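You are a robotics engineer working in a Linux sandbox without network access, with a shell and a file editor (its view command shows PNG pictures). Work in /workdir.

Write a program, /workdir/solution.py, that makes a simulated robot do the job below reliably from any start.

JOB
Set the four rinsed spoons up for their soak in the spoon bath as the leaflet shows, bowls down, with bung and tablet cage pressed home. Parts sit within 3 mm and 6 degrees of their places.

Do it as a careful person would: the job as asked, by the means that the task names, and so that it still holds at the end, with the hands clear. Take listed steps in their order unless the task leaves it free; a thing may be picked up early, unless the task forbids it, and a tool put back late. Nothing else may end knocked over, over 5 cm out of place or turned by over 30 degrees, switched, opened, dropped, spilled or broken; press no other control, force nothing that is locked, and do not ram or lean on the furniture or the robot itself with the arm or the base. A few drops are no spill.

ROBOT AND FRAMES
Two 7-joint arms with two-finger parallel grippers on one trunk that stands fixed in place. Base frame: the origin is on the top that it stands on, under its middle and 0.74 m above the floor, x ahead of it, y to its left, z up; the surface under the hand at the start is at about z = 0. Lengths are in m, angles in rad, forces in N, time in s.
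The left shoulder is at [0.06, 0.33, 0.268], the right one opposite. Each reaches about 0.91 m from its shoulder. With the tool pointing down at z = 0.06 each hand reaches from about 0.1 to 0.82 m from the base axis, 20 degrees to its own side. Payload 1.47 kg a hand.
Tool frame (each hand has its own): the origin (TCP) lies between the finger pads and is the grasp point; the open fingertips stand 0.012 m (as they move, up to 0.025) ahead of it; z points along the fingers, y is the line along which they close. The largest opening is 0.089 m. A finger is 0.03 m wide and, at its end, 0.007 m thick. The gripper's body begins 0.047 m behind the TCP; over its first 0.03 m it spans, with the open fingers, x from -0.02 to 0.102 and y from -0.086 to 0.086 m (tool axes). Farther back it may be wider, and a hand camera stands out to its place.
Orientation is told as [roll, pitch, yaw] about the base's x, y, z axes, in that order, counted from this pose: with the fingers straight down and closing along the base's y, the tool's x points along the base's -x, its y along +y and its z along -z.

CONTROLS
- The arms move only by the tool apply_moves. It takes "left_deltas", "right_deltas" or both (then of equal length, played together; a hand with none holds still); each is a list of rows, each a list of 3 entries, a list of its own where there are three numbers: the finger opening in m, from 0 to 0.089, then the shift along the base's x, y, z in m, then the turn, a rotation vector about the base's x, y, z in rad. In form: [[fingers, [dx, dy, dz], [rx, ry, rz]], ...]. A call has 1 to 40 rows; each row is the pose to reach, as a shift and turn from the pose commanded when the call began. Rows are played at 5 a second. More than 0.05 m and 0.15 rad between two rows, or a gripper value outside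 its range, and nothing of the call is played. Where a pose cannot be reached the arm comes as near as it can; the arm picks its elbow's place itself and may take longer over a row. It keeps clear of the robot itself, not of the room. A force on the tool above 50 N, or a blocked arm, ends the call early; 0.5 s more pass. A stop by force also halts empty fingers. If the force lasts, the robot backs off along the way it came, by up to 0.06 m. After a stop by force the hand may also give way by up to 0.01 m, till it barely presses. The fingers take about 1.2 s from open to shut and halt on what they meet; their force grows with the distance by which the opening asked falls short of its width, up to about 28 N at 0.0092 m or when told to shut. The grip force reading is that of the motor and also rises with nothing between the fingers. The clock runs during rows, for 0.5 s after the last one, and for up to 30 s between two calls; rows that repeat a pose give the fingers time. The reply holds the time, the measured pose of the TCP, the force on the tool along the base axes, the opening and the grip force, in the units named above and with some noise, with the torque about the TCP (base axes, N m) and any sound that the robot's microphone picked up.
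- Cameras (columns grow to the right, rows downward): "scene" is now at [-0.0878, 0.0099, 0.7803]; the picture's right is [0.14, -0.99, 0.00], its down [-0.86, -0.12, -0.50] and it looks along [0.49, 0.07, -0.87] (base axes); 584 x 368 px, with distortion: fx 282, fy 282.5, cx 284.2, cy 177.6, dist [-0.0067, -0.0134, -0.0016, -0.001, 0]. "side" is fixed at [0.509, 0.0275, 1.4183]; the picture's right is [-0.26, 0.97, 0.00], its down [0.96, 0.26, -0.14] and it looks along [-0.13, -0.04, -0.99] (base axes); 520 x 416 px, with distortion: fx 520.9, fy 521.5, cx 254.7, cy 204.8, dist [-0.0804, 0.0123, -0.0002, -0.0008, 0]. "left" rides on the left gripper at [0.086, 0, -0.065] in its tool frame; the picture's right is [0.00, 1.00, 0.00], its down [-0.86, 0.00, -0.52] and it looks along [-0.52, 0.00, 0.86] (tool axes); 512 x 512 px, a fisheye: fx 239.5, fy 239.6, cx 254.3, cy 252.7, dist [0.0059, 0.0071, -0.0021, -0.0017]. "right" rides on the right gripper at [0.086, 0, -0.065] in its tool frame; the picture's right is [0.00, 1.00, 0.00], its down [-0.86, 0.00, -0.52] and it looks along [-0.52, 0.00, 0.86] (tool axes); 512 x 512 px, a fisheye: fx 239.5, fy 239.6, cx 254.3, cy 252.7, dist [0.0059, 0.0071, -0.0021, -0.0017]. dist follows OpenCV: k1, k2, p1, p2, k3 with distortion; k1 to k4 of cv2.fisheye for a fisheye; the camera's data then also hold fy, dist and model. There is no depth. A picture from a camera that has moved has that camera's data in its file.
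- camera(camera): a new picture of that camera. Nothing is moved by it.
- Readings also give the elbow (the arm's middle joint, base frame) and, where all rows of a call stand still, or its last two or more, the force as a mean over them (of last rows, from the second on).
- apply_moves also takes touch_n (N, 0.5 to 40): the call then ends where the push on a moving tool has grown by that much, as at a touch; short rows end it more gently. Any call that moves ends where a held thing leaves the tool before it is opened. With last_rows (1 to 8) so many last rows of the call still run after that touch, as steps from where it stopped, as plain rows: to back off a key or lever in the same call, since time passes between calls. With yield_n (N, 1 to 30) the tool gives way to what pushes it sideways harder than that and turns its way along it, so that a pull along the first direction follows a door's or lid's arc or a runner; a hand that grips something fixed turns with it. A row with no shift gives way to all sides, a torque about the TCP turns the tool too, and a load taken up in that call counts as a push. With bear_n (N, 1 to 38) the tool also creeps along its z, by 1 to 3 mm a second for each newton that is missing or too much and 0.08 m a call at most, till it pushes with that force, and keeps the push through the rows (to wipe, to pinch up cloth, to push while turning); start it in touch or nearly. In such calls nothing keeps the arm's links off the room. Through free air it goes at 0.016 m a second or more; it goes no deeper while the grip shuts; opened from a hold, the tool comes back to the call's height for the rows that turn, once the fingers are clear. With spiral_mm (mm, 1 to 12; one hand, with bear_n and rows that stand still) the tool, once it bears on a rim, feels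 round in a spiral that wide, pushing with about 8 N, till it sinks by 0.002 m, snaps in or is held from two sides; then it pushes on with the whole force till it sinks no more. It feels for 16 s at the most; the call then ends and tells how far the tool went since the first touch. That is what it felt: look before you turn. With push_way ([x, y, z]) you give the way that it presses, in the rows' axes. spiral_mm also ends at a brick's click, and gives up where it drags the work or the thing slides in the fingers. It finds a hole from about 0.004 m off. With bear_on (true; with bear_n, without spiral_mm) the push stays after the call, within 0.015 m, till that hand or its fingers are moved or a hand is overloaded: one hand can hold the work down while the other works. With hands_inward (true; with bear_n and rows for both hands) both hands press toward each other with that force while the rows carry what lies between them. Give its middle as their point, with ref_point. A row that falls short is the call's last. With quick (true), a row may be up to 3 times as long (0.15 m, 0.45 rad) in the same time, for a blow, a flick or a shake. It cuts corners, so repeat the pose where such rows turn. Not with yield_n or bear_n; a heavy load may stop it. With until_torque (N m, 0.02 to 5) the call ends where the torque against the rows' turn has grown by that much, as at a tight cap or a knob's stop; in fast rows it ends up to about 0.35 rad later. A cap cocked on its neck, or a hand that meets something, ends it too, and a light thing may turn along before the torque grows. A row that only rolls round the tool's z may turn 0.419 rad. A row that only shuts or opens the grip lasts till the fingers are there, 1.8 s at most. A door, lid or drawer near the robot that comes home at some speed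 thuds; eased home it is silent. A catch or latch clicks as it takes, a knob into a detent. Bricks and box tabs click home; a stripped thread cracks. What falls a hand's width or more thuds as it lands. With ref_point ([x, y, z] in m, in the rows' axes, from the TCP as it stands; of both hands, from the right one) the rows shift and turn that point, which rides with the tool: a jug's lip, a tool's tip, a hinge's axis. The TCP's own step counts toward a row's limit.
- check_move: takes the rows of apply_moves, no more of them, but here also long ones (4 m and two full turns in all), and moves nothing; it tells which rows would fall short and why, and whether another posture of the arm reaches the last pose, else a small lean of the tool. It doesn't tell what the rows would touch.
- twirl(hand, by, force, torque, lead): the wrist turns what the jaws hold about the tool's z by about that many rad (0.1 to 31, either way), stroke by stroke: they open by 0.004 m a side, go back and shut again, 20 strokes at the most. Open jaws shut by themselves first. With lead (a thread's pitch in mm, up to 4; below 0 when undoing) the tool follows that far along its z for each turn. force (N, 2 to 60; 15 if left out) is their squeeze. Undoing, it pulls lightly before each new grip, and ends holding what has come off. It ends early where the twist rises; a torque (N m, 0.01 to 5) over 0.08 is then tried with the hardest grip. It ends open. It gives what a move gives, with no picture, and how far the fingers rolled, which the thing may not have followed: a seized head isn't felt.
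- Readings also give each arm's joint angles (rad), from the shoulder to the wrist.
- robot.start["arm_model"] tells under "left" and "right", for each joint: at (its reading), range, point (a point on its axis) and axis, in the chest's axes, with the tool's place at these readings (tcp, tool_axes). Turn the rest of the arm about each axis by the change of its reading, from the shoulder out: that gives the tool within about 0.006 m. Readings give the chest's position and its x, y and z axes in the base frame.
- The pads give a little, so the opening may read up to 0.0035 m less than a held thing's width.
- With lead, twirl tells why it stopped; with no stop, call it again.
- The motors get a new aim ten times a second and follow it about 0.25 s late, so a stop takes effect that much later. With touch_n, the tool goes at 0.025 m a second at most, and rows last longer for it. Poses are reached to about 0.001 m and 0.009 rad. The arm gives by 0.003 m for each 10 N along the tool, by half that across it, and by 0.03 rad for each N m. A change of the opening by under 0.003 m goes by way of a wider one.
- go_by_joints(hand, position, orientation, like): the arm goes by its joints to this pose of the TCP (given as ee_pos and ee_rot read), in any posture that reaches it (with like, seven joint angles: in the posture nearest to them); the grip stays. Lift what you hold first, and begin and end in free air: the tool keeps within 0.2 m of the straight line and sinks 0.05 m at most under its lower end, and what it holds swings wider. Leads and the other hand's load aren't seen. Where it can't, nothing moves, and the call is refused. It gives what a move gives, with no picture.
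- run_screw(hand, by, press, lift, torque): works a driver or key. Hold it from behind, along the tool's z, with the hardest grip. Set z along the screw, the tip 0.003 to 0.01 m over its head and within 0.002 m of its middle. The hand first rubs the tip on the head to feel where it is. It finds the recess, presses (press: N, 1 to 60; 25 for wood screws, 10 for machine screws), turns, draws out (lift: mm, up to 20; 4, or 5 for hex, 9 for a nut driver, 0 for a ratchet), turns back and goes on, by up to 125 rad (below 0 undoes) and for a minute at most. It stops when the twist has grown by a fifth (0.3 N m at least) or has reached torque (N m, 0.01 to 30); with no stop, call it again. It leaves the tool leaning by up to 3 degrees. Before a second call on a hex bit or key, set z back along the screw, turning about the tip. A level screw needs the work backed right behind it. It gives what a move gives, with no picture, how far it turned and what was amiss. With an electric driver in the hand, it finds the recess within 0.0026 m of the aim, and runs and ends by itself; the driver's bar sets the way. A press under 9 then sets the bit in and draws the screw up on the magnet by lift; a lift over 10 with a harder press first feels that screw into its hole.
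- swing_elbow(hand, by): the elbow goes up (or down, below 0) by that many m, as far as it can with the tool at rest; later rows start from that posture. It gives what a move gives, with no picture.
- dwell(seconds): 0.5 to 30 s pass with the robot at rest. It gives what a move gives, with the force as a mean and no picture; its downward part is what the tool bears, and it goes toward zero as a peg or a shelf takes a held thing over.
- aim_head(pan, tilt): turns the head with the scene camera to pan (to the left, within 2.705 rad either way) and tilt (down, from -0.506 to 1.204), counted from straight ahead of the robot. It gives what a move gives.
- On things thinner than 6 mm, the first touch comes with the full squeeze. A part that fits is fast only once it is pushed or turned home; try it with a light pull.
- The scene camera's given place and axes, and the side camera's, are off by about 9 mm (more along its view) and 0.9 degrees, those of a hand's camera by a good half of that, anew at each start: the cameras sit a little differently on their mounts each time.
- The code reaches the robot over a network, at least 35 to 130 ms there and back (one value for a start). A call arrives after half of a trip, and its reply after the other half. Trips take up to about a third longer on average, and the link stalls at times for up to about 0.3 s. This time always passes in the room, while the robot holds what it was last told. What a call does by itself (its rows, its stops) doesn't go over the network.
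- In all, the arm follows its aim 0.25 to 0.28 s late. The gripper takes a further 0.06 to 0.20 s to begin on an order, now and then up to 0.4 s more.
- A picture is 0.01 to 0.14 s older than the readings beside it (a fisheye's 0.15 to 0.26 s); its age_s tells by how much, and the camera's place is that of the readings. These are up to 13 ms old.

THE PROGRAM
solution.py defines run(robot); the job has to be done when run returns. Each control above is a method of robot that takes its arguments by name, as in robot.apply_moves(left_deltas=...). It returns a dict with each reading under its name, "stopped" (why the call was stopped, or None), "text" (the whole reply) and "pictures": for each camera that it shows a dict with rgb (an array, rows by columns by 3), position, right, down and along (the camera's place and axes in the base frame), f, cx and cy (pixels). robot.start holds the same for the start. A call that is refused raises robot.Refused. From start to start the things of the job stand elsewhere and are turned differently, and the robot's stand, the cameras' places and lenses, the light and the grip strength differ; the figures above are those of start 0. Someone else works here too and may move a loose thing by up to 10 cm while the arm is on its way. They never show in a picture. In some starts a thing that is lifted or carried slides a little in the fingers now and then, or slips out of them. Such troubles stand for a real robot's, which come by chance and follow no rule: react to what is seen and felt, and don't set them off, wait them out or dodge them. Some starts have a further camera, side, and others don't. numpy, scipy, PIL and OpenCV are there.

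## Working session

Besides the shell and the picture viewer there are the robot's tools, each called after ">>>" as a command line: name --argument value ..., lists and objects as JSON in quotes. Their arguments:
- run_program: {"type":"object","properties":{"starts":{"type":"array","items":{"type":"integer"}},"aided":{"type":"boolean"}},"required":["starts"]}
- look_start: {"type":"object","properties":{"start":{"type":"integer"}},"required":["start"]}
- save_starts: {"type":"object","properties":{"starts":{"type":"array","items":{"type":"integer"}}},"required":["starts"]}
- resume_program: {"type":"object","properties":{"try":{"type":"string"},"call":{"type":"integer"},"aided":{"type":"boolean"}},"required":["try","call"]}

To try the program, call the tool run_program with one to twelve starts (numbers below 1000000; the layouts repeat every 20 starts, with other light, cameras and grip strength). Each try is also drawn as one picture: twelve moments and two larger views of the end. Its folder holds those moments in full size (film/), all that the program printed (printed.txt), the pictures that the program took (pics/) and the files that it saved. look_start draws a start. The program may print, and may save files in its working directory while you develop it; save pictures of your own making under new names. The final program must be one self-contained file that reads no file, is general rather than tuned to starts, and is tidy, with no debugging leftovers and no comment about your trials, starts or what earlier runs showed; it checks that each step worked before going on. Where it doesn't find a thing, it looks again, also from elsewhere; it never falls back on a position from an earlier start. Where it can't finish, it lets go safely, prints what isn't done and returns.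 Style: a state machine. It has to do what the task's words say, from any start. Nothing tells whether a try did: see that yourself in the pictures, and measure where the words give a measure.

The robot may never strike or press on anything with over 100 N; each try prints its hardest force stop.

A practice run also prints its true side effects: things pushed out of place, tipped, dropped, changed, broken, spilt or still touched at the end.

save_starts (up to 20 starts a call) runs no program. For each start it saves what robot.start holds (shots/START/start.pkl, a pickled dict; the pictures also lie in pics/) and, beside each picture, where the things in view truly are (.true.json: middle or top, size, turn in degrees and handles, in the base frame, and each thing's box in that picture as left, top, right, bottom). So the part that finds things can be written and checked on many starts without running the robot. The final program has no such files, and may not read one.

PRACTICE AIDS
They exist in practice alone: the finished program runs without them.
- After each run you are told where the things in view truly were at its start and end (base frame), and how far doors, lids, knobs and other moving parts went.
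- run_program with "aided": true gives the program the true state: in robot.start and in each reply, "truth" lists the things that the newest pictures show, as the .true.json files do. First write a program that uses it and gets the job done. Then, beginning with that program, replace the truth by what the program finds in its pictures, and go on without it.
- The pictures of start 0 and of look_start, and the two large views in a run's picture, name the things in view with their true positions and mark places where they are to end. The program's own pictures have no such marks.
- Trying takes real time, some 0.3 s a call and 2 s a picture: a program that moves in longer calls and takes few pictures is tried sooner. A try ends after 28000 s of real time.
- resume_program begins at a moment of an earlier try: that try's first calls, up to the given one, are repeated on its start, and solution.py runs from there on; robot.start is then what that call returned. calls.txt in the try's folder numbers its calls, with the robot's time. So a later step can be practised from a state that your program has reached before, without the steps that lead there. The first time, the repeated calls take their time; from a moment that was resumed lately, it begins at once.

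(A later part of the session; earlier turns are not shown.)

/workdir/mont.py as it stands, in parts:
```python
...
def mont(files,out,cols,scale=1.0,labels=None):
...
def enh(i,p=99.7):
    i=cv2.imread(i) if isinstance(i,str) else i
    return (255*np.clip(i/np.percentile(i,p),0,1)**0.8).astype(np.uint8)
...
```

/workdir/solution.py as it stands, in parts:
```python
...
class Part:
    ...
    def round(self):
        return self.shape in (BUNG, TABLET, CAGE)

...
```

>>> run_program --starts '[152,153,154,155,156,157,158,159,160,162,163,167]'

```text
start 152: the program ran to its end; ended at 588 s after 485 calls; force stops 0; side effects: none; picture: runs/034_start152/film.png
truly, at the start (base frame, m): spoon bath middle [0.34, 0.01, 0.026], turned 8.0 degrees; sterilising tablet middle [0.475, 0.206, 0.007], turned 86.0 degrees; blue comb middle [0.334, 0.18, 0.021], turned 0.0 degrees; white comb middle [0.334, 0.225, 0.021], turned 0.0 degrees; steel weight bar middle [0.334, 0.27, 0.023], turned 0.0 degrees; white dosing spoon middle [0.334, -0.207, 0.034], turned 0.0 degrees; brown dosing spoon middle [0.334, -0.317, 0.034], turned 0.0 degrees; brown dosing spoon middle [0.334, -0.152, 0.034], turned 0.0 degrees; red dosing spoon middle [0.334, -0.262, 0.034], turned 0.0 degrees; drain bung middle [0.525, 0.138, 0.008], turned -152.0 degrees; tablet cage middle [0.538, 0.288, 0.009], turned -107.0 degrees; handle board middle [0.449, 0.435, 0.089], turned 0.0 degrees; spoon soak leaflet middle [0.674, 0.019, 0.133], turned -90.0 degrees; green bottle cap middle [0.286, 0.38, 0.008], turned 90.0 degrees; short divider middle [0.449, 0.475, 0.037], turned 0.0 degrees; yellow bottle cap middle [0.214, 0.38, 0.008], turned 90.0 degrees
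truly, at the end (base frame, m): spoon bath middle [0.338, 0.01, 0.026], turned 8.0 degrees; sterilising tablet middle [0.293, -0.013, 0.013], turned 72.0 degrees; blue comb middle [0.333, 0.044, 0.023], turned 8.0 degrees; white comb middle [0.349, -0.054, 0.023], turned 8.0 degrees; steel weight bar middle [0.341, -0.005, 0.05], turned 8.0 degrees; white dosing spoon middle [0.269, -0.002, 0.036], turned 98.0 degrees; brown dosing spoon middle [0.361, 0.014, 0.036], turned 99.0 degrees; brown dosing spoon middle [0.315, 0.008, 0.036], turned 99.0 degrees; red dosing spoon middle [0.408, 0.02, 0.036], turned 98.0 degrees; drain bung middle [0.386, 0.027, 0.015], turned -166.0 degrees; tablet cage middle [0.293, -0.013, 0.015], turned -172.0 degrees; handle board middle [0.449, 0.435, 0.089], turned 0.0 degrees; yellow bottle cap middle [0.286, 0.52, 0.008], turned 90.0 degrees; green bottle cap middle [0.286, 0.45, 0.008], turned 90.0 degrees; short divider middle [0.449, 0.515, 0.037], turned 0.0 degrees; short divider middle [0.449, 0.475, 0.037], turned 0.0 degrees
truly, parts that move: red gift box left lid wing turns from 90 (shut) to 0 (open) degrees: 0 at the start, 0 to 0 on the way, 0 at the end; red gift box lid turns from 90 (shut) to 0 (open) degrees: -0 at the start, -0 to -0 on the way, -0 at the end; red gift box left back ear turns from 90 (shut) to 0 (open) degrees: 0 at the start, 0 to 0 on the way, 0 at the end; red gift box back wall turns from 90 (shut) to 0 (open) degrees: -0 at the start, -0 to -0 on the way, -0 at the end; red gift box lid flap turns from 90 (shut) to 0 (open) degrees: 0 at the start, 0 to 0 on the way, 0 at the end; red gift box left side turns from 90 (shut) to 0 (open) degrees: 0 at the start, 0 to 0 on the way, 0 at the end
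Done: all parts are in the bath.

start 153: the program ran to its end; ended at 628 s after 494 calls; force stops 0; side effects: none; picture: runs/034_start153/film.png
truly, at the start (base frame, m): spoon bath middle [0.283, 0.012, 0.026], turned -88.0 degrees; sterilising tablet middle [0.46, 0.022, 0.007], turned -177.0 degrees; blue comb middle [0.364, 0.149, 0.017], turned 4.0 degrees; white comb middle [0.284, 0.225, 0.021], turned 0.0 degrees; steel weight bar middle [0.284, 0.27, 0.023], turned 0.0 degrees; white dosing spoon middle [0.284, -0.207, 0.034], turned 0.0 degrees; brown dosing spoon middle [0.284, -0.317, 0.034], turned 0.0 degrees; brown dosing spoon middle [0.284, -0.152, 0.034], turned 0.0 degrees; red dosing spoon middle [0.284, -0.262, 0.034], turned 0.0 degrees; drain bung middle [0.478, -0.229, 0.008], turned -97.0 degrees; tablet cage middle [0.461, 0.078, 0.009], turned 91.0 degrees; spoon soak leaflet middle [0.612, 0.124, 0.133], turned -87.0 degrees; gift box leaflet middle [0.513, -0.59, 0.133], turned -90.0 degrees; red gift box left lid wing middle [0.27, -0.455, 0.002], turned to 0.0 degrees (shut 90.0, open 0.0); handle board middle [0.399, 0.435, 0.089], turned 0.0 degrees; red gift box lid flap middle [0.351, -0.57, 0.002], turned to 0.0 degrees (shut 90.0, open 0.0)
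truly, at the end (base frame, m): spoon bath middle [0.283, 0.011, 0.026], turned -87.0 degrees; sterilising tablet middle [0.265, 0.057, 0.013], turned 163.0 degrees; blue comb middle [0.317, 0.013, 0.023], turned 93.0 degrees; white comb middle [0.217, 0.009, 0.023], turned -87.0 degrees; steel weight bar middle [0.267, 0.01, 0.05], turned -87.0 degrees; white dosing spoon middle [0.279, 0.082, 0.036], turned 2.0 degrees; brown dosing spoon middle [0.284, -0.012, 0.036], turned 2.0 degrees; brown dosing spoon middle [0.282, 0.035, 0.036], turned 2.0 degrees; red dosing spoon middle [0.286, -0.058, 0.036], turned 2.0 degrees; drain bung middle [0.294, -0.039, 0.015], turned -94.0 degrees; tablet cage middle [0.265, 0.058, 0.015], turned 92.0 degrees; handle board middle [0.399, 0.435, 0.089], turned 0.0 degrees; short divider middle [0.399, 0.515, 0.037], turned 0.0 degrees; short divider middle [0.399, 0.475, 0.037], turned 0.0 degrees; yellow bottle cap middle [0.236, 0.52, 0.008], turned 90.0 degrees; gift box leaflet middle [0.513, -0.59, 0.133], turned -90.0 degrees
truly, parts that move: red gift box left lid wing turns from 90 (shut) to 0 (open) degrees: 0 at the start, 0 to 0 on the way, 0 at the end; red gift box lid flap turns from 90 (shut) to 0 (open) degrees: 0 at the start, 0 to 0 on the way, 0 at the end; red gift box lid turns from 90 (shut) to 0 (open) degrees: -0 at the start, -0 to -0 on the way, -0 at the end; red gift box left back ear turns from 90 (shut) to 0 (open) degrees: 0 at the start, 0 to 0 on the way, 0 at the end; red gift box left side turns from 90 (shut) to 0 (open) degrees: 0 at the start, 0 to 0 on the way, 0 at the end
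Done: all parts are in the bath.

start 154: the program ran to its end; ended at 690 s after 568 calls; force stops 0; side effects: none; picture: runs/034_start154/film.png
truly, at the start (base frame, m): spoon bath middle [0.344, 0.046, 0.026], turned -92.0 degrees; sterilising tablet middle [0.339, 0.197, 0.007], turned -179.0 degrees; blue comb middle [0.284, 0.23, 0.021], turned 0.0 degrees; white comb middle [0.284, 0.275, 0.021], turned 0.0 degrees; steel weight bar middle [0.247, 0.365, 0.019], turned 6.0 degrees; white dosing spoon middle [0.284, -0.157, 0.034], turned 0.0 degrees; brown dosing spoon middle [0.284, -0.267, 0.034], turned 0.0 degrees; brown dosing spoon middle [0.284, -0.102, 0.034], turned 0.0 degrees; red dosing spoon middle [0.284, -0.212, 0.034], turned 0.0 degrees; drain bung middle [0.476, -0.146, 0.008], turned 3.0 degrees; tablet cage middle [0.397, 0.361, 0.009], turned -56.0 degrees; handle board middle [0.399, 0.485, 0.089], turned 0.0 degrees; spoon soak leaflet middle [0.62, 0.162, 0.133], turned -92.0 degrees; green bottle cap middle [0.236, 0.43, 0.008], turned 90.0 degrees; short divider middle [0.399, 0.525, 0.037], turned 0.0 degrees; yellow bottle cap middle [0.164, 0.43, 0.008], turned 90.0 degrees
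truly, at the end (base frame, m): spoon bath middle [0.344, 0.046, 0.026], turned -92.0 degrees; sterilising tablet middle [0.329, 0.095, 0.013], turned 156.0 degrees; blue comb middle [0.378, 0.044, 0.023], turned -92.0 degrees; white comb middle [0.278, 0.049, 0.023], turned -92.0 degrees; steel weight bar middle [0.327, 0.047, 0.05], turned -92.0 degrees; white dosing spoon middle [0.346, 0.117, 0.036], turned -2.0 degrees; brown dosing spoon middle [0.343, 0.023, 0.036], turned -2.0 degrees; brown dosing spoon middle [0.346, 0.07, 0.036], turned -2.0 degrees; red dosing spoon middle [0.341, -0.024, 0.036], turned -2.0 degrees; drain bung middle [0.351, -0.004, 0.015], turned 83.0 degrees; tablet cage middle [0.329, 0.095, 0.015], turned -92.0 degrees; handle board middle [0.399, 0.485, 0.089], turned 0.0 degrees; short divider middle [0.399, 0.525, 0.037], turned 0.0 degrees; short divider middle [0.399, 0.565, 0.037], turned 0.0 degrees; gift box leaflet middle [0.513, -0.54, 0.133], turned -90.0 degrees; green bottle cap middle [0.236, 0.5, 0.008], turned 90.0 degrees
truly, parts that move: red gift box lid turns from 90 (shut) to 0 (open) degrees: -0 at the start, -0 to -0 on the way, -0 at the end; red gift box lid flap turns from 90 (shut) to 0 (open) degrees: 0 at the start, 0 to 0 on the way, 0 at the end; red gift box left lid wing turns from 90 (shut) to 0 (open) degrees: 0 at the start, 0 to 0 on the way, 0 at the end; red gift box back wall turns from 90 (shut) to 0 (open) degrees: -0 at the start, -0 to -0 on the way, -0 at the end; red gift box left back ear turns from 90 (shut) to 0 (open) degrees: 0 at the start, 0 to 0 on the way, 0 at the end; red gift box left side turns from 90 (shut) to 0 (open) degrees: 0 at the start, 0 to 0 on the way, 0 at the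 end
Done: all parts are in the bath.

start 155: the program ran to its end; ended at 675 s after 527 calls; force stops 0; side effects: none; picture: runs/034_start155/film.png
truly, at the start (base frame, m): spoon bath middle [0.317, -0.034, 0.026], turned -17.0 degrees; sterilising tablet middle [0.48, 0.109, 0.007], turned 81.0 degrees; blue comb middle [0.334, 0.13, 0.021], turned 0.0 degrees; white comb middle [0.334, 0.175, 0.021], turned 0.0 degrees; steel weight bar middle [0.334, 0.22, 0.023], turned 0.0 degrees; white dosing spoon middle [0.334, -0.257, 0.034], turned 0.0 degrees; brown dosing spoon middle [0.334, -0.367, 0.034], turned 0.0 degrees; brown dosing spoon middle [0.334, -0.202, 0.034], turned 0.0 degrees; red dosing spoon middle [0.334, -0.312, 0.034], turned 0.0 degrees; drain bung middle [0.383, -0.433, 0.008], turned 58.0 degrees; tablet cage middle [0.495, -0.027, 0.009], turned 11.0 degrees; spoon soak leaflet middle [0.665, -0.043, 0.133], turned -93.0 degrees; handle board middle [0.449, 0.385, 0.089], turned 0.0 degrees; green bottle cap middle [0.286, 0.33, 0.008], turned 90.0 degrees; red gift box left lid wing middle [0.32, -0.505, 0.002], turned to 0.0 degrees (shut 90.0, open 0.0); red gift box left back ear middle [0.228, -0.494, 0.002], turned to 0.0 degrees (shut 90.0, open 0.0)
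truly, at the end (base frame, m): spoon bath middle [0.318, -0.035, 0.026], turned -17.0 degrees; blue comb middle [0.327, -0.003, 0.023], turned -17.0 degrees; white comb middle [0.299, -0.098, 0.023], turned -17.0 degrees; steel weight bar middle [0.313, -0.051, 0.05], turned -17.0 degrees; white dosing spoon middle [0.251, -0.015, 0.036], turned 74.0 degrees; brown dosing spoon middle [0.341, -0.041, 0.036], turned 73.0 degrees; brown dosing spoon middle [0.295, -0.028, 0.036], turned 74.0 degrees; red dosing spoon middle [0.384, -0.055, 0.036], turned 73.0 degrees; drain bung middle [0.369, -0.041, 0.015], turned 109.0 degrees; tablet cage middle [0.268, -0.037, 0.015], turned -16.0 degrees; handle board middle [0.449, 0.385, 0.089], turned 0.0 degrees; yellow bottle cap middle [0.286, 0.47, 0.008], turned 90.0 degrees; short divider middle [0.449, 0.465, 0.037], turned 0.0 degrees; red gift box left lid wing middle [0.32, -0.505, 0.002], turned to 0.0 degrees (shut 90.0, open 0.0); wooden bottle carrier middle [0.354, 0.62, 0.031], turned -90.0 degrees; red bottle cap middle [0.214, 0.47, 0.008], turned 90.0 degrees
truly, parts that move: red gift box left lid wing turns from 90 (shut) to 0 (open) degrees: 0 at the start, 0 to 0 on the way, 0 at the end; red gift box left back ear turns from 90 (shut) to 0 (open) degrees: 0 at the start, 0 to 0 on the way, 0 at the end; red gift box lid turns from 90 (shut) to 0 (open) degrees: -0 at the start, -0 to -0 on the way, -0 at the end; red gift box back wall turns from 90 (shut) to 0 (open) degrees: -0 at the start, -0 to -0 on the way, -0 at the end; red gift box lid flap turns from 90 (shut) to 0 (open) degrees: 0 at the start, 0 to 0 on the way, 0 at the end; red gift box left side turns from 90 (shut) to 0 (open) degrees: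 0 at the start, 0 to 0 on the way, 0 at the end
Done: all parts are in the bath.

start 156: the program ran to its end; ended at 1201 s after 896 calls; force stops 0; side effects: none; picture: runs/034_start156/film.png
truly, at the start (base frame, m): spoon bath middle [0.261, 0.025, 0.026], turned -174.0 degrees; sterilising tablet middle [0.458, 0.056, 0.007], turned 63.0 degrees; blue comb middle [0.294, 0.18, 0.021], turned 0.0 degrees; white comb middle [0.284, 0.225, 0.021], turned 0.0 degrees; steel weight bar middle [0.228, 0.312, 0.019], turned 0.0 degrees; white dosing spoon middle [0.284, -0.207, 0.034], turned 0.0 degrees; brown dosing spoon middle [0.284, -0.317, 0.034], turned 0.0 degrees; brown dosing spoon middle [0.284, -0.152, 0.034], turned 0.0 degrees; red dosing spoon middle [0.284, -0.262, 0.034], turned 0.0 degrees; drain bung middle [0.478, -0.081, 0.008], turned -71.0 degrees; tablet cage middle [0.488, 0.34, 0.009], turned -118.0 degrees; handle board middle [0.399, 0.435, 0.089], turned 0.0 degrees; spoon soak leaflet middle [0.608, -0.022, 0.133], turned -90.0 degrees; short divider middle [0.399, 0.475, 0.037], turned 0.0 degrees; green bottle cap middle [0.236, 0.38, 0.008], turned 90.0 degrees; short divider middle [0.399, 0.515, 0.037], turned 0.0 degrees
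truly, at the end (base frame, m): spoon bath middle [0.259, 0.024, 0.026], turned -174.0 degrees; sterilising tablet middle [0.306, 0.046, 0.013], turned 92.0 degrees; blue comb middle [0.263, -0.009, 0.023], turned 7.0 degrees; white comb middle [0.253, 0.09, 0.023], turned -174.0 degrees; steel weight bar middle [0.258, 0.04, 0.05], turned 6.0 degrees; white dosing spoon middle [0.329, 0.033, 0.036], turned -84.0 degrees; brown dosing spoon middle [0.236, 0.023, 0.036], turned -83.0 degrees; brown dosing spoon middle [0.282, 0.027, 0.036], turned -84.0 degrees; red dosing spoon middle [0.189, 0.016, 0.036], turned -83.0 degrees; drain bung middle [0.21, 0.01, 0.015], turned -63.0 degrees; tablet cage middle [0.305, 0.046, 0.015], turned -173.0 degrees; handle board middle [0.399, 0.435, 0.089], turned 0.0 degrees; short divider middle [0.399, 0.515, 0.037], turned 0.0 degrees; short divider middle [0.399, 0.475, 0.037], turned 0.0 degrees; yellow bottle cap middle [0.236, 0.52, 0.008], turned 90.0 degrees; gift box leaflet middle [0.513, -0.59, 0.133], turned -90.0 degrees
truly, parts that move: red gift box left lid wing turns from 90 (shut) to 0 (open) degrees: 0 at the start, 0 to 0 on the way, 0 at the end; red gift box lid turns from 90 (shut) to 0 (open) degrees: -0 at the start, -0 to -0 on the way, -0 at the end; red gift box lid flap turns from 90 (shut) to 0 (open) degrees: 0 at the start, 0 to 0 on the way, 0 at the end; red gift box left back ear turns from 90 (shut) to 0 (open) degrees: 0 at the start, 0 to 0 on the way, 0 at the end; red gift box left side turns from 90 (shut) to 0 (open) degrees: 0 at the start, 0 to 0 on the way, 0 at the end
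The white comb slipped out of the fingers.
The weight bar slipped out of the fingers.
Done: all parts are in the bath.

start 157: the program ran to its end; ended at 874 s after 672 calls; force stops 0; side effects: none; picture: runs/034_start157/film.png
truly, at the start (base frame, m): spoon bath middle [0.265, 0.032, 0.026], turned -87.0 degrees; sterilising tablet middle [0.472, -0.097, 0.007], turned 83.0 degrees; blue comb middle [0.284, 0.18, 0.021], turned 0.0 degrees; white comb middle [0.284, 0.225, 0.021], turned 0.0 degrees; steel weight bar middle [0.242, 0.301, 0.019], turned 18.0 degrees; white dosing spoon middle [0.284, -0.208, 0.034], turned 0.0 degrees; brown dosing spoon middle [0.284, -0.318, 0.034], turned 0.0 degrees; brown dosing spoon middle [0.284, -0.152, 0.034], turned 0.0 degrees; red dosing spoon middle [0.284, -0.263, 0.034], turned 0.0 degrees; drain bung middle [0.194, -0.128, 0.008], turned 107.0 degrees; tablet cage middle [0.474, 0.195, 0.009], turned -163.0 degrees; handle board middle [0.399, 0.435, 0.089], turned 0.0 degrees; spoon soak leaflet middle [0.624, -0.026, 0.133], turned -91.0 degrees; short divider middle [0.399, 0.475, 0.037], turned 0.0 degrees; green bottle cap middle [0.236, 0.38, 0.008], turned 90.0 degrees; short divider middle [0.399, 0.515, 0.037], turned 0.0 degrees
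truly, at the end (base frame, m): spoon bath middle [0.265, 0.032, 0.026], turned -87.0 degrees; sterilising tablet middle [0.246, 0.079, 0.013], turned -94.0 degrees; blue comb middle [0.299, 0.033, 0.023], turned -87.0 degrees; white comb middle [0.199, 0.029, 0.023], turned -87.0 degrees; steel weight bar middle [0.249, 0.032, 0.05], turned -87.0 degrees; white dosing spoon middle [0.261, 0.102, 0.036], turned 3.0 degrees; brown dosing spoon middle [0.264, 0.055, 0.036], turned 3.0 degrees; brown dosing spoon middle [0.266, 0.008, 0.036], turned 3.0 degrees; red dosing spoon middle [0.268, -0.038, 0.036], turned 3.0 degrees; drain bung middle [0.276, -0.018, 0.015], turned 110.0 degrees; tablet cage middle [0.246, 0.079, 0.015], turned 93.0 degrees; handle board middle [0.399, 0.435, 0.089], turned 0.0 degrees; short divider middle [0.399, 0.515, 0.037], turned 0.0 degrees; short divider middle [0.399, 0.475, 0.037], turned 0.0 degrees; yellow bottle cap middle [0.236, 0.52, 0.008], turned 90.0 degrees; gift box leaflet middle [0.513, -0.59, 0.133], turned -90.0 degrees
truly, parts that move: red gift box left lid wing turns from 90 (shut) to 0 (open) degrees: 0 at the start, 0 to 0 on the way, 0 at the end; red gift box lid turns from 90 (shut) to 0 (open) degrees: -0 at the start, -0 to -0 on the way, -0 at the end; red gift box lid flap turns from 90 (shut) to 0 (open) degrees: 0 at the start, 0 to 0 on the way, 0 at the end; red gift box left back ear turns from 90 (shut) to 0 (open) degrees: 0 at the start, 0 to 0 on the way, 0 at the end; red gift box left side turns from 90 (shut) to 0 (open) degrees: 0 at the start, 0 to 0 on the way, 0 at the end
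The white spoon slipped out of the fingers.
Done: all parts are in the bath.

start 158: the program ran to its end; ended at 626 s after 530 calls; force stops 0; side effects: none; picture: runs/034_start158/film.png
truly, at the start (base frame, m): spoon bath middle [0.22, 0.006, 0.026], turned 98.0 degrees; sterilising tablet middle [0.413, -0.056, 0.007], turned 113.0 degrees; blue comb middle [0.284, 0.18, 0.021], turned 0.0 degrees; white comb middle [0.284, 0.225, 0.021], turned 0.0 degrees; steel weight bar middle [0.353, 0.303, 0.019], turned -21.0 degrees; white dosing spoon middle [0.284, -0.207, 0.034], turned 0.0 degrees; brown dosing spoon middle [0.284, -0.317, 0.034], turned 0.0 degrees; brown dosing spoon middle [0.284, -0.152, 0.034], turned 0.0 degrees; red dosing spoon middle [0.284, -0.262, 0.034], turned 0.0 degrees; drain bung middle [0.456, -0.265, 0.008], turned 17.0 degrees; tablet cage middle [0.428, 0.14, 0.009], turned 1.0 degrees; spoon soak leaflet middle [0.602, 0.058, 0.133], turned -94.0 degrees; handle board middle [0.399, 0.435, 0.089], turned 0.0 degrees; green bottle cap middle [0.236, 0.38, 0.008], turned 90.0 degrees; red gift box left lid wing middle [0.27, -0.455, 0.002], turned to 0.0 degrees (shut 90.0, open 0.0); short divider middle [0.399, 0.475, 0.037], turned 0.0 degrees
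truly, at the end (base frame, m): spoon bath middle [0.22, 0.006, 0.026], turned 98.0 degrees; sterilising tablet middle [0.242, -0.038, 0.013], turned 120.0 degrees; blue comb middle [0.187, 0.001, 0.023], turned -82.0 degrees; white comb middle [0.285, 0.016, 0.023], turned -82.0 degrees; steel weight bar middle [0.235, 0.008, 0.05], turned -82.0 degrees; white dosing spoon middle [0.23, -0.064, 0.036], turned -172.0 degrees; brown dosing spoon middle [0.217, 0.03, 0.036], turned -172.0 degrees; brown dosing spoon middle [0.223, -0.016, 0.036], turned -172.0 degrees; red dosing spoon middle [0.21, 0.075, 0.036], turned -172.0 degrees; drain bung middle [0.204, 0.054, 0.015], turned 48.0 degrees; tablet cage middle [0.242, -0.039, 0.015], turned -83.0 degrees; handle board middle [0.399, 0.435, 0.089], turned 0.0 degrees; short divider middle [0.399, 0.515, 0.037], turned 0.0 degrees; short divider middle [0.399, 0.475, 0.037], turned 0.0 degrees; yellow bottle cap middle [0.236, 0.52, 0.008], turned 90.0 degrees; gift box leaflet middle [0.513, -0.59, 0.133], turned -90.0 degrees
truly, parts that move: red gift box left lid wing turns from 90 (shut) to 0 (open) degrees: 0 at the start, 0 to 0 on the way, 0 at the end; red gift box lid turns from 90 (shut) to 0 (open) degrees: -0 at the start, -0 to -0 on the way, -0 at the end; red gift box lid flap turns from 90 (shut) to 0 (open) degrees: 0 at the start, 0 to 0 on the way, 0 at the end; red gift box left back ear turns from 90 (shut) to 0 (open) degrees: 0 at the start, 0 to 0 on the way, 0 at the end; red gift box left side turns from 90 (shut) to 0 (open) degrees: 0 at the start, 0 to 0 on the way, 0 at the end
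Done: all parts are in the bath.

start 159: the program ran to its end; ended at 1026 s after 783 calls; force stops 0; side effects: none; picture: runs/034_start159/film.png
truly, at the start (base frame, m): spoon bath middle [0.327, 0.003, 0.026], turned 97.0 degrees; sterilising tablet middle [0.508, 0.258, 0.007], turned -100.0 degrees; blue comb middle [0.329, 0.153, 0.017], turned 7.0 degrees; white comb middle [0.284, 0.225, 0.021], turned 0.0 degrees; steel weight bar middle [0.276, 0.309, 0.019], turned 12.0 degrees; white dosing spoon middle [0.284, -0.207, 0.034], turned 0.0 degrees; brown dosing spoon middle [0.284, -0.317, 0.034], turned 0.0 degrees; brown dosing spoon middle [0.284, -0.152, 0.034], turned 0.0 degrees; red dosing spoon middle [0.284, -0.262, 0.034], turned 0.0 degrees; drain bung middle [0.411, -0.235, 0.008], turned -70.0 degrees; tablet cage middle [0.475, 0.159, 0.009], turned 170.0 degrees; handle board middle [0.399, 0.435, 0.089], turned 0.0 degrees; spoon soak leaflet middle [0.628, 0.0, 0.133], turned -90.0 degrees; short divider middle [0.399, 0.475, 0.037], turned 0.0 degrees; short divider middle [0.399, 0.515, 0.037], turned 0.0 degrees; green bottle cap middle [0.236, 0.38, 0.008], turned 90.0 degrees
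truly, at the end (base frame, m): spoon bath middle [0.327, 0.002, 0.026], turned 98.0 degrees; sterilising tablet middle [0.35, -0.042, 0.013], turned 178.0 degrees; blue comb middle [0.293, -0.002, 0.023], turned 98.0 degrees; white comb middle [0.392, 0.011, 0.023], turned -82.0 degrees; steel weight bar middle [0.342, 0.005, 0.05], turned -82.0 degrees; white dosing spoon middle [0.337, -0.069, 0.036], turned -173.0 degrees; brown dosing spoon middle [0.324, 0.024, 0.036], turned -172.0 degrees; brown dosing spoon middle [0.331, -0.022, 0.036], turned -172.0 degrees; red dosing spoon middle [0.318, 0.072, 0.036], turned -173.0 degrees; drain bung middle [0.311, 0.051, 0.015], turned 27.0 degrees; tablet cage middle [0.35, -0.043, 0.015], turned -82.0 degrees; handle board middle [0.399, 0.435, 0.089], turned 0.0 degrees; short divider middle [0.399, 0.515, 0.037], turned 0.0 degrees; short divider middle [0.399, 0.475, 0.037], turned 0.0 degrees; yellow bottle cap middle [0.236, 0.52, 0.008], turned 90.0 degrees; gift box leaflet middle [0.513, -0.59, 0.133], turned -90.0 degrees
truly, parts that move: red gift box left lid wing turns from 90 (shut) to 0 (open) degrees: 0 at the start, 0 to 0 on the way, 0 at the end; red gift box lid turns from 90 (shut) to 0 (open) degrees: -0 at the start, -0 to -0 on the way, -0 at the end; red gift box lid flap turns from 90 (shut) to 0 (open) degrees: 0 at the start, 0 to 0 on the way, 0 at the end; red gift box left back ear turns from 90 (shut) to 0 (open) degrees: 0 at the start, 0 to 0 on the way, 0 at the end; red gift box left side turns from 90 (shut) to 0 (open) degrees: 0 at the start, 0 to 0 on the way, 0 at the end
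The first brown spoon slipped out of the fingers.
Done: all parts are in the bath.

start 160: the program ran to its end; ended at 605 s after 487 calls; force stops 0; side effects: none; picture: runs/034_start160/film.png
truly, at the start (base frame, m): spoon bath middle [0.282, 0.022, 0.026], turned -107.0 degrees; sterilising tablet middle [0.466, -0.031, 0.007], turned -120.0 degrees; blue comb middle [0.334, 0.18, 0.021], turned 0.0 degrees; white comb middle [0.334, 0.225, 0.021], turned 0.0 degrees; steel weight bar middle [0.367, 0.308, 0.019], turned -15.0 degrees; white dosing spoon middle [0.334, -0.207, 0.034], turned 0.0 degrees; brown dosing spoon middle [0.334, -0.317, 0.034], turned 0.0 degrees; brown dosing spoon middle [0.334, -0.152, 0.034], turned 0.0 degrees; red dosing spoon middle [0.334, -0.262, 0.034], turned 0.0 degrees; drain bung middle [0.515, -0.161, 0.008], turned 136.0 degrees; tablet cage middle [0.591, 0.338, 0.009], turned 83.0 degrees; handle board middle [0.449, 0.435, 0.089], turned 0.0 degrees; green bottle cap middle [0.286, 0.38, 0.008], turned 90.0 degrees; short divider middle [0.449, 0.475, 0.037], turned 0.0 degrees; yellow bottle cap middle [0.214, 0.38, 0.008], turned 90.0 degrees; green bottle cap middle [0.286, 0.45, 0.008], turned 90.0 degrees
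truly, at the end (base frame, m): spoon bath middle [0.281, 0.022, 0.026], turned -107.0 degrees; sterilising tablet middle [0.28, 0.072, 0.013], turned 20.0 degrees; blue comb middle [0.313, 0.012, 0.023], turned -107.0 degrees; white comb middle [0.218, 0.041, 0.023], turned -107.0 degrees; steel weight bar middle [0.265, 0.026, 0.05], turned -107.0 degrees; white dosing spoon middle [0.301, 0.088, 0.036], turned -17.0 degrees; brown dosing spoon middle [0.275, -0.002, 0.036], turned -17.0 degrees; brown dosing spoon middle [0.288, 0.043, 0.036], turned -17.0 degrees; red dosing spoon middle [0.261, -0.046, 0.036], turned -17.0 degrees; drain bung middle [0.275, -0.028, 0.015], turned -84.0 degrees; tablet cage middle [0.28, 0.073, 0.015], turned 73.0 degrees; handle board middle [0.449, 0.435, 0.089], turned 0.0 degrees; yellow bottle cap middle [0.286, 0.52, 0.008], turned 90.0 degrees; green bottle cap middle [0.286, 0.45, 0.008], turned 90.0 degrees; short divider middle [0.449, 0.515, 0.037], turned 0.0 degrees; short divider middle [0.449, 0.475, 0.037], turned 0.0 degrees
truly, parts that move: red gift box left lid wing turns from 90 (shut) to 0 (open) degrees: 0 at the start, 0 to 0 on the way, 0 at the end; red gift box lid turns from 90 (shut) to 0 (open) degrees: -0 at the start, -0 to -0 on the way, -0 at the end; red gift box left back ear turns from 90 (shut) to 0 (open) degrees: 0 at the start, 0 to 0 on the way, 0 at the end; red gift box back wall turns from 90 (shut) to 0 (open) degrees: -0 at the start, -0 to -0 on the way, -0 at the end; red gift box lid flap turns from 90 (shut) to 0 (open) degrees: 0 at the start, 0 to 0 on the way, 0 at the end; red gift box left side turns from 90 (shut) to 0 (open) degrees: 0 at the start, 0 to 0 on the way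, 0 at the end
Done: all parts are in the bath.

start 162: the program ran to its end; ended at 698 s after 580 calls; force stops 0; side effects: none; picture: runs/034_start162/film.png
truly, at the start (base frame, m): spoon bath middle [0.233, 0.065, 0.026], turned 94.0 degrees; sterilising tablet middle [0.47, 0.387, 0.007], turned -79.0 degrees; blue comb middle [0.361, 0.207, 0.017], turned 4.0 degrees; white comb middle [0.334, 0.275, 0.021], turned 0.0 degrees; steel weight bar middle [0.334, 0.32, 0.023], turned 0.0 degrees; white dosing spoon middle [0.334, -0.157, 0.034], turned 0.0 degrees; brown dosing spoon middle [0.334, -0.267, 0.034], turned 0.0 degrees; brown dosing spoon middle [0.334, -0.102, 0.034], turned 0.0 degrees; red dosing spoon middle [0.334, -0.212, 0.034], turned 0.0 degrees; drain bung middle [0.489, -0.08, 0.008], turned 4.0 degrees; tablet cage middle [0.367, 0.422, 0.009], turned 168.0 degrees; spoon soak leaflet middle [0.678, 0.05, 0.133], turned -90.0 degrees; handle board middle [0.449, 0.485, 0.089], turned 0.0 degrees; green bottle cap middle [0.286, 0.43, 0.008], turned 90.0 degrees; yellow bottle cap middle [0.214, 0.43, 0.008], turned 90.0 degrees; short divider middle [0.449, 0.525, 0.037], turned 0.0 degrees
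truly, at the end (base frame, m): spoon bath middle [0.233, 0.066, 0.026], turned 95.0 degrees; sterilising tablet middle [0.254, 0.02, 0.013], turned -96.0 degrees; blue comb middle [0.199, 0.063, 0.023], turned -85.0 degrees; white comb middle [0.299, 0.072, 0.023], turned -86.0 degrees; steel weight bar middle [0.25, 0.067, 0.05], turned -86.0 degrees; white dosing spoon middle [0.24, -0.003, 0.036], turned -175.0 degrees; brown dosing spoon middle [0.232, 0.09, 0.036], turned -175.0 degrees; brown dosing spoon middle [0.236, 0.042, 0.036], turned -176.0 degrees; red dosing spoon middle [0.228, 0.136, 0.036], turned -175.0 degrees; drain bung middle [0.22, 0.115, 0.015], turned -45.0 degrees; tablet cage middle [0.253, 0.02, 0.015], turned 96.0 degrees; handle board middle [0.449, 0.485, 0.089], turned 0.0 degrees; green bottle cap middle [0.286, 0.5, 0.008], turned 90.0 degrees; green bottle cap middle [0.286, 0.43, 0.008], turned 90.0 degrees; short divider middle [0.449, 0.525, 0.037], turned 0.0 degrees; yellow bottle cap middle [0.286, 0.57, 0.008], turned 90.0 degrees
truly, parts that move: red gift box lid turns from 90 (shut) to 0 (open) degrees: -0 at the start, -0 to -0 on the way, -0 at the end; red gift box back wall turns from 90 (shut) to 0 (open) degrees: -0 at the start, -0 to -0 on the way, -0 at the end; red gift box left lid wing turns from 90 (shut) to 0 (open) degrees: 0 at the start, 0 to 0 on the way, 0 at the end; red gift box lid flap turns from 90 (shut) to 0 (open) degrees: 0 at the start, 0 to 0 on the way, 0 at the end; red gift box left back ear turns from 90 (shut) to 0 (open) degrees: 0 at the start, 0 to 0 on the way, 0 at the end; red gift box left side turns from 90 (shut) to 0 (open) degrees: 0 at the start, 0 to 0 on the way, 0 at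 the end; red gift box left front ear turns from 90 (shut) to 0 (open) degrees: -0 at the start, -0 to -0 on the way, -0 at the end
Done: all parts are in the bath.

start 163: the program ran to its end; ended at 628 s after 517 calls; force stops 0; side effects: none; picture: runs/034_start163/film.png
truly, at the start (base frame, m): spoon bath middle [0.249, 0.03, 0.026], turned -92.0 degrees; sterilising tablet middle [0.402, -0.057, 0.007], turned -11.0 degrees; blue comb middle [0.284, 0.18, 0.021], turned 0.0 degrees; white comb middle [0.284, 0.225, 0.021], turned 0.0 degrees; steel weight bar middle [0.289, 0.306, 0.019], turned 8.0 degrees; white dosing spoon middle [0.284, -0.208, 0.034], turned 0.0 degrees; brown dosing spoon middle [0.284, -0.318, 0.034], turned 0.0 degrees; brown dosing spoon middle [0.284, -0.152, 0.034], turned 0.0 degrees; red dosing spoon middle [0.284, -0.263, 0.034], turned 0.0 degrees; drain bung middle [0.136, -0.164, 0.008], turned -11.0 degrees; tablet cage middle [0.543, 0.332, 0.009], turned -28.0 degrees; handle board middle [0.399, 0.435, 0.089], turned 0.0 degrees; spoon soak leaflet middle [0.613, -0.008, 0.133], turned -93.0 degrees; short divider middle [0.399, 0.475, 0.037], turned 0.0 degrees; green bottle cap middle [0.236, 0.38, 0.008], turned 90.0 degrees; short divider middle [0.399, 0.515, 0.037], turned 0.0 degrees
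truly, at the end (base frame, m): spoon bath middle [0.248, 0.031, 0.026], turned -92.0 degrees; sterilising tablet middle [0.235, 0.08, 0.013], turned -103.0 degrees; blue comb middle [0.282, 0.03, 0.023], turned -92.0 degrees; white comb middle [0.183, 0.033, 0.023], turned -92.0 degrees; steel weight bar middle [0.232, 0.031, 0.05], turned -92.0 degrees; white dosing spoon middle [0.25, 0.102, 0.036], turned -2.0 degrees; brown dosing spoon middle [0.248, 0.008, 0.036], turned -2.0 degrees; brown dosing spoon middle [0.249, 0.056, 0.036], turned -2.0 degrees; red dosing spoon middle [0.247, -0.04, 0.036], turned -2.0 degrees; drain bung middle [0.256, -0.019, 0.015], turned 55.0 degrees; tablet cage middle [0.234, 0.08, 0.015], turned -91.0 degrees; handle board middle [0.399, 0.435, 0.089], turned 0.0 degrees; short divider middle [0.399, 0.515, 0.037], turned 0.0 degrees; short divider middle [0.399, 0.475, 0.037], turned 0.0 degrees; yellow bottle cap middle [0.236, 0.52, 0.008], turned 90.0 degrees; gift box leaflet middle [0.513, -0.59, 0.133], turned -90.0 degrees
truly, parts that move: red gift box left lid wing turns from 90 (shut) to 0 (open) degrees: 0 at the start, 0 to 0 on the way, 0 at the end; red gift box lid turns from 90 (shut) to 0 (open) degrees: -0 at the start, -0 to -0 on the way, -0 at the end; red gift box lid flap turns from 90 (shut) to 0 (open) degrees: 0 at the start, 0 to 0 on the way, 0 at the end; red gift box left back ear turns from 90 (shut) to 0 (open) degrees: 0 at the start, 0 to 0 on the way, 0 at the end; red gift box left side turns from 90 (shut) to 0 (open) degrees: 0 at the start, 0 to 0 on the way, 0 at the end; red gift box left front ear turns from 90 (shut) to 0 (open) degrees: -0 at the start, -0 to -0 on the way, -0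 at the end
Done: all parts are in the bath.

start 167: the program ran to its end; ended at 751 s after 688 calls; force stops 0; side effects: none; picture: runs/034_start167/film.png
truly, at the start (base frame, m): spoon bath middle [0.24, 0.034, 0.026], turned -83.0 degrees; sterilising tablet middle [0.466, 0.342, 0.007], turned -44.0 degrees; blue comb middle [0.284, 0.18, 0.021], turned 0.0 degrees; white comb middle [0.284, 0.225, 0.021], turned 0.0 degrees; steel weight bar middle [0.284, 0.27, 0.023], turned 0.0 degrees; white dosing spoon middle [0.284, -0.207, 0.034], turned 0.0 degrees; brown dosing spoon middle [0.284, -0.317, 0.034], turned 0.0 degrees; brown dosing spoon middle [0.284, -0.152, 0.034], turned 0.0 degrees; red dosing spoon middle [0.284, -0.262, 0.034], turned 0.0 degrees; drain bung middle [0.412, -0.216, 0.008], turned 30.0 degrees; tablet cage middle [0.137, 0.207, 0.009], turned -55.0 degrees; handle board middle [0.399, 0.435, 0.089], turned 0.0 degrees; spoon soak leaflet middle [0.601, -0.052, 0.133], turned -88.0 degrees; short divider middle [0.399, 0.475, 0.037], turned 0.0 degrees; green bottle cap middle [0.236, 0.38, 0.008], turned 90.0 degrees; short divider middle [0.399, 0.515, 0.037], turned 0.0 degrees
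truly, at the end (base frame, m): spoon bath middle [0.24, 0.035, 0.026], turned -83.0 degrees; sterilising tablet middle [0.219, 0.081, 0.013], turned -63.0 degrees; blue comb middle [0.274, 0.039, 0.023], turned -83.0 degrees; white comb middle [0.175, 0.027, 0.023], turned -83.0 degrees; steel weight bar middle [0.224, 0.033, 0.05], turned -83.0 degrees; white dosing spoon middle [0.231, 0.106, 0.036], turned 7.0 degrees; brown dosing spoon middle [0.244, 0.011, 0.036], turned 7.0 degrees; brown dosing spoon middle [0.239, 0.059, 0.036], turned 7.0 degrees; red dosing spoon middle [0.249, -0.035, 0.036], turned 7.0 degrees; drain bung middle [0.255, -0.014, 0.015], turned 127.0 degrees; tablet cage middle [0.219, 0.08, 0.015], turned -82.0 degrees; handle board middle [0.399, 0.435, 0.089], turned 0.0 degrees; short divider middle [0.399, 0.515, 0.037], turned 0.0 degrees; short divider middle [0.399, 0.475, 0.037], turned 0.0 degrees; yellow bottle cap middle [0.236, 0.52, 0.008], turned 90.0 degrees; gift box leaflet middle [0.513, -0.59, 0.133], turned -90.0 degrees
truly, parts that move: red gift box left lid wing turns from 90 (shut) to 0 (open) degrees: 0 at the start, 0 to 0 on the way, 0 at the end; red gift box lid turns from 90 (shut) to 0 (open) degrees: -0 at the start, -0 to -0 on the way, -0 at the end; red gift box lid flap turns from 90 (shut) to 0 (open) degrees: 0 at the start, 0 to 0 on the way, 0 at the end; red gift box left back ear turns from 90 (shut) to 0 (open) degrees: 0 at the start, 0 to 0 on the way, 0 at the end; red gift box left side turns from 90 (shut) to 0 (open) degrees: 0 at the start, 0 to 0 on the way, 0 at the end
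Done: all parts are in the bath.
```

```bash
cd /workdir; cp -r runs/034_* data/; cmp solution.py runs/034_start152/solution.py && echo same; cat > t_end.py <<'E'
import numpy as np
# bath; tablet, blue, white comb, bar, white, brown, brown, red, bung, cage  (x, y in mm, yaw)
R={152:"338 10 8;293 -13 0;333 44 8;349 -54 8;341 -5 8;269 -2 98;361 14 99;315 8 99;408 20 98;386 27 0;293 -13 -172",
153:"283 11 -87;265 57 0;317 13 93;217 9 -87;267 10 -87;279 82 2;284 -12 2;282 35 2;286 -58 2;294 -39 0;265 58 92",
154:"344 46 -92;329 95 0;378 44 -92;278 49 -92;327 47 -92;346 117 -2;343 23 -2;346 70 -2;341 -24 -2;351 -4 0;329 95 -92",
155:"318 -35 -17;nan nan 0;327 -3 -17;299 -98 -17;313 -51 -17;251 -15 74;341 -41 73;295 -28 74;384 -55 73;369 -41 0;268 -37 -16",
156:"259 24 -174;306 46 0;263 -9 7;253 90 -174;258 40 6;329 33 -84;236 23 -83;282 27 -84;189 16 -83;210 10 0;305 46 -173",
157:"265 32 -87;246 79 0;299 33 -87;199 29 -87;249 32 -87;261 102 3;266 8 3;264 55 3;268 -38 3;276 -18 0;246 79 93",
158:"220 6 98;242 -38 0;187 1 -82;285 16 -82;235 8 -82;230 -64 -172;217 30 -172;223 -16 -172;210 75 -172;204 54 0;242 -39 -83",
159:"327 2 98;350 -42 0;293 -2 98;392 11 -82;342 5 -82;337 -69 -173;324 24 -172;331 -22 -172;318 72 -173;311 51 0;350 -43 -82",
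160:"281 22 -107;280 72 0;313 12 -107;218 41 -107;265 26 -107;301 88 -17;275 -2 -17;288 43 -17;261 -46 -17;275 -28 0;280 73 73",
162:"233 66 95;254 20 0;199 63 -85;299 72 -86;250 67 -86;240 -3 -175;232 90 -175;236 42 -176;228 136 -175;220 115 0;253 20 96",
163:"248 31 -92;235 80 0;282 30 -92;183 33 -92;232 31 -92;250 102 -2;248 8 -2;249 56 -2;247 -40 -2;256 -19 0;234 80 -91",
167:"240 35 -83;219 81 0;274 39 -83;175 27 -83;224 33 -83;231 106 7;244 11 7;239 59 7;249 -35 7;255 -14 0;219 80 -82"}
S=[(-48.1,-16.05,None),(0,34,0),(0,-66,0),(0,-16,0),(-70.5,0,90),(23.5,0,90),(-23.5,0,90),(70.5,0,90),(50.4,9.05,None),(-48.1,-16.05,0)]
for n,s in R.items():
    a=np.array([[float(v) for v in p.split()] for p in s.split(';')]);t=np.radians(a[0,2]);M=np.array([[np.cos(t),-np.sin(t)],[np.sin(t),np.cos(t)]])
    d=[np.linalg.norm((p[:2]-a[0,:2])@M-q[:2]) for p,q in zip(a[1:],S)]
    y=[abs((p[2]-a[0,2]-q[2]+(m:=180 if q[2] else 90))%(2*m)-m) for p,q in zip(a[1:],S) if q[2] is not None]
    print(n,np.round(d,1),'max mm',round(np.nanmax(d),1),'max deg',max(y))
E
python3 t_end.py; python3 - <<'E'
from mont import *
import glob
def fl(run): return [f for f in sorted(glob.glob(f'data/034_start{run}/pics/*.png'),key=lambda f:int(f.split('/')[-1].split('_')[0])) if '/000_' not in f]
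fs=fl(155)[36:60]
mont([enh(f)[:420] for f in fs],'/tmp/m1.png',6,0.6,[f.split('/')[-1][:5] for f in fs])
runs=[152,153,154,155,156,157,158,159,160,162,163,167]
mont([enh(fl(r)[-1])[:400,40:470] for r in runs],'/tmp/m2.png',4,1.05,runs)
E
```

```text
same
152 [0.6 0.4 2.3 1.1 2.3 0.8 1.3 0.3 1.2 0.6] max mm 2.3 max deg 1.0
153 [1.3 0.2 1.5 0.2 0.7 0.5 0.6 1.6 0.7 0.6] max mm 1.6 max deg 1.0
154 [0.7 0.8 0.7 1.1 0.7 0.5 1.3 0.7 0.7 0.7] max mm 1.3 max deg 0.0
155 [nan 1.1 0.3 0.8 0.7 1.  0.5 1.5 0.2 1. ] max mm 1.5 max deg 1.0
156 [1.3 0.9 1.  0.7 1.6 1.5 0.7 0.6 0.3 1. ] max mm 1.6 max deg 1.0
157 [0.5 0.8 0.5 0.8 0.5 0.6 0.5 0.8 0.7 0.5] max mm 0.8 max deg 0.0
158 [1.5 0.7 0.9 0.9 0.3 0.8 1.3 0.8 0.7 0.7] max mm 1.5 max deg 1.0
159 [1.5 0.8 0.4 1.1 1.2 1.3 1.  0.8 0.4 0.6] max mm 1.5 max deg 1.0
160 [0.7 0.5 0.3 1.  1.5 1.8 1.5 0.8 0.8 0.4] max mm 1.8 max deg 0.0
162 [1.  0.1 0.4 1.1 1.5 1.2 1.1 1.2 0.6 0.5] max mm 1.5 max deg 1.0
163 [1.4 0.2 1.  0.6 0.7 1.  1.5 1.6 1.  0.5] max mm 1.6 max deg 1.0
167 [0.8 0.3 0.5 0.1 1.1 1.3 2.  0.4 0.1 1.1] max mm 2.0 max deg 1.0
```

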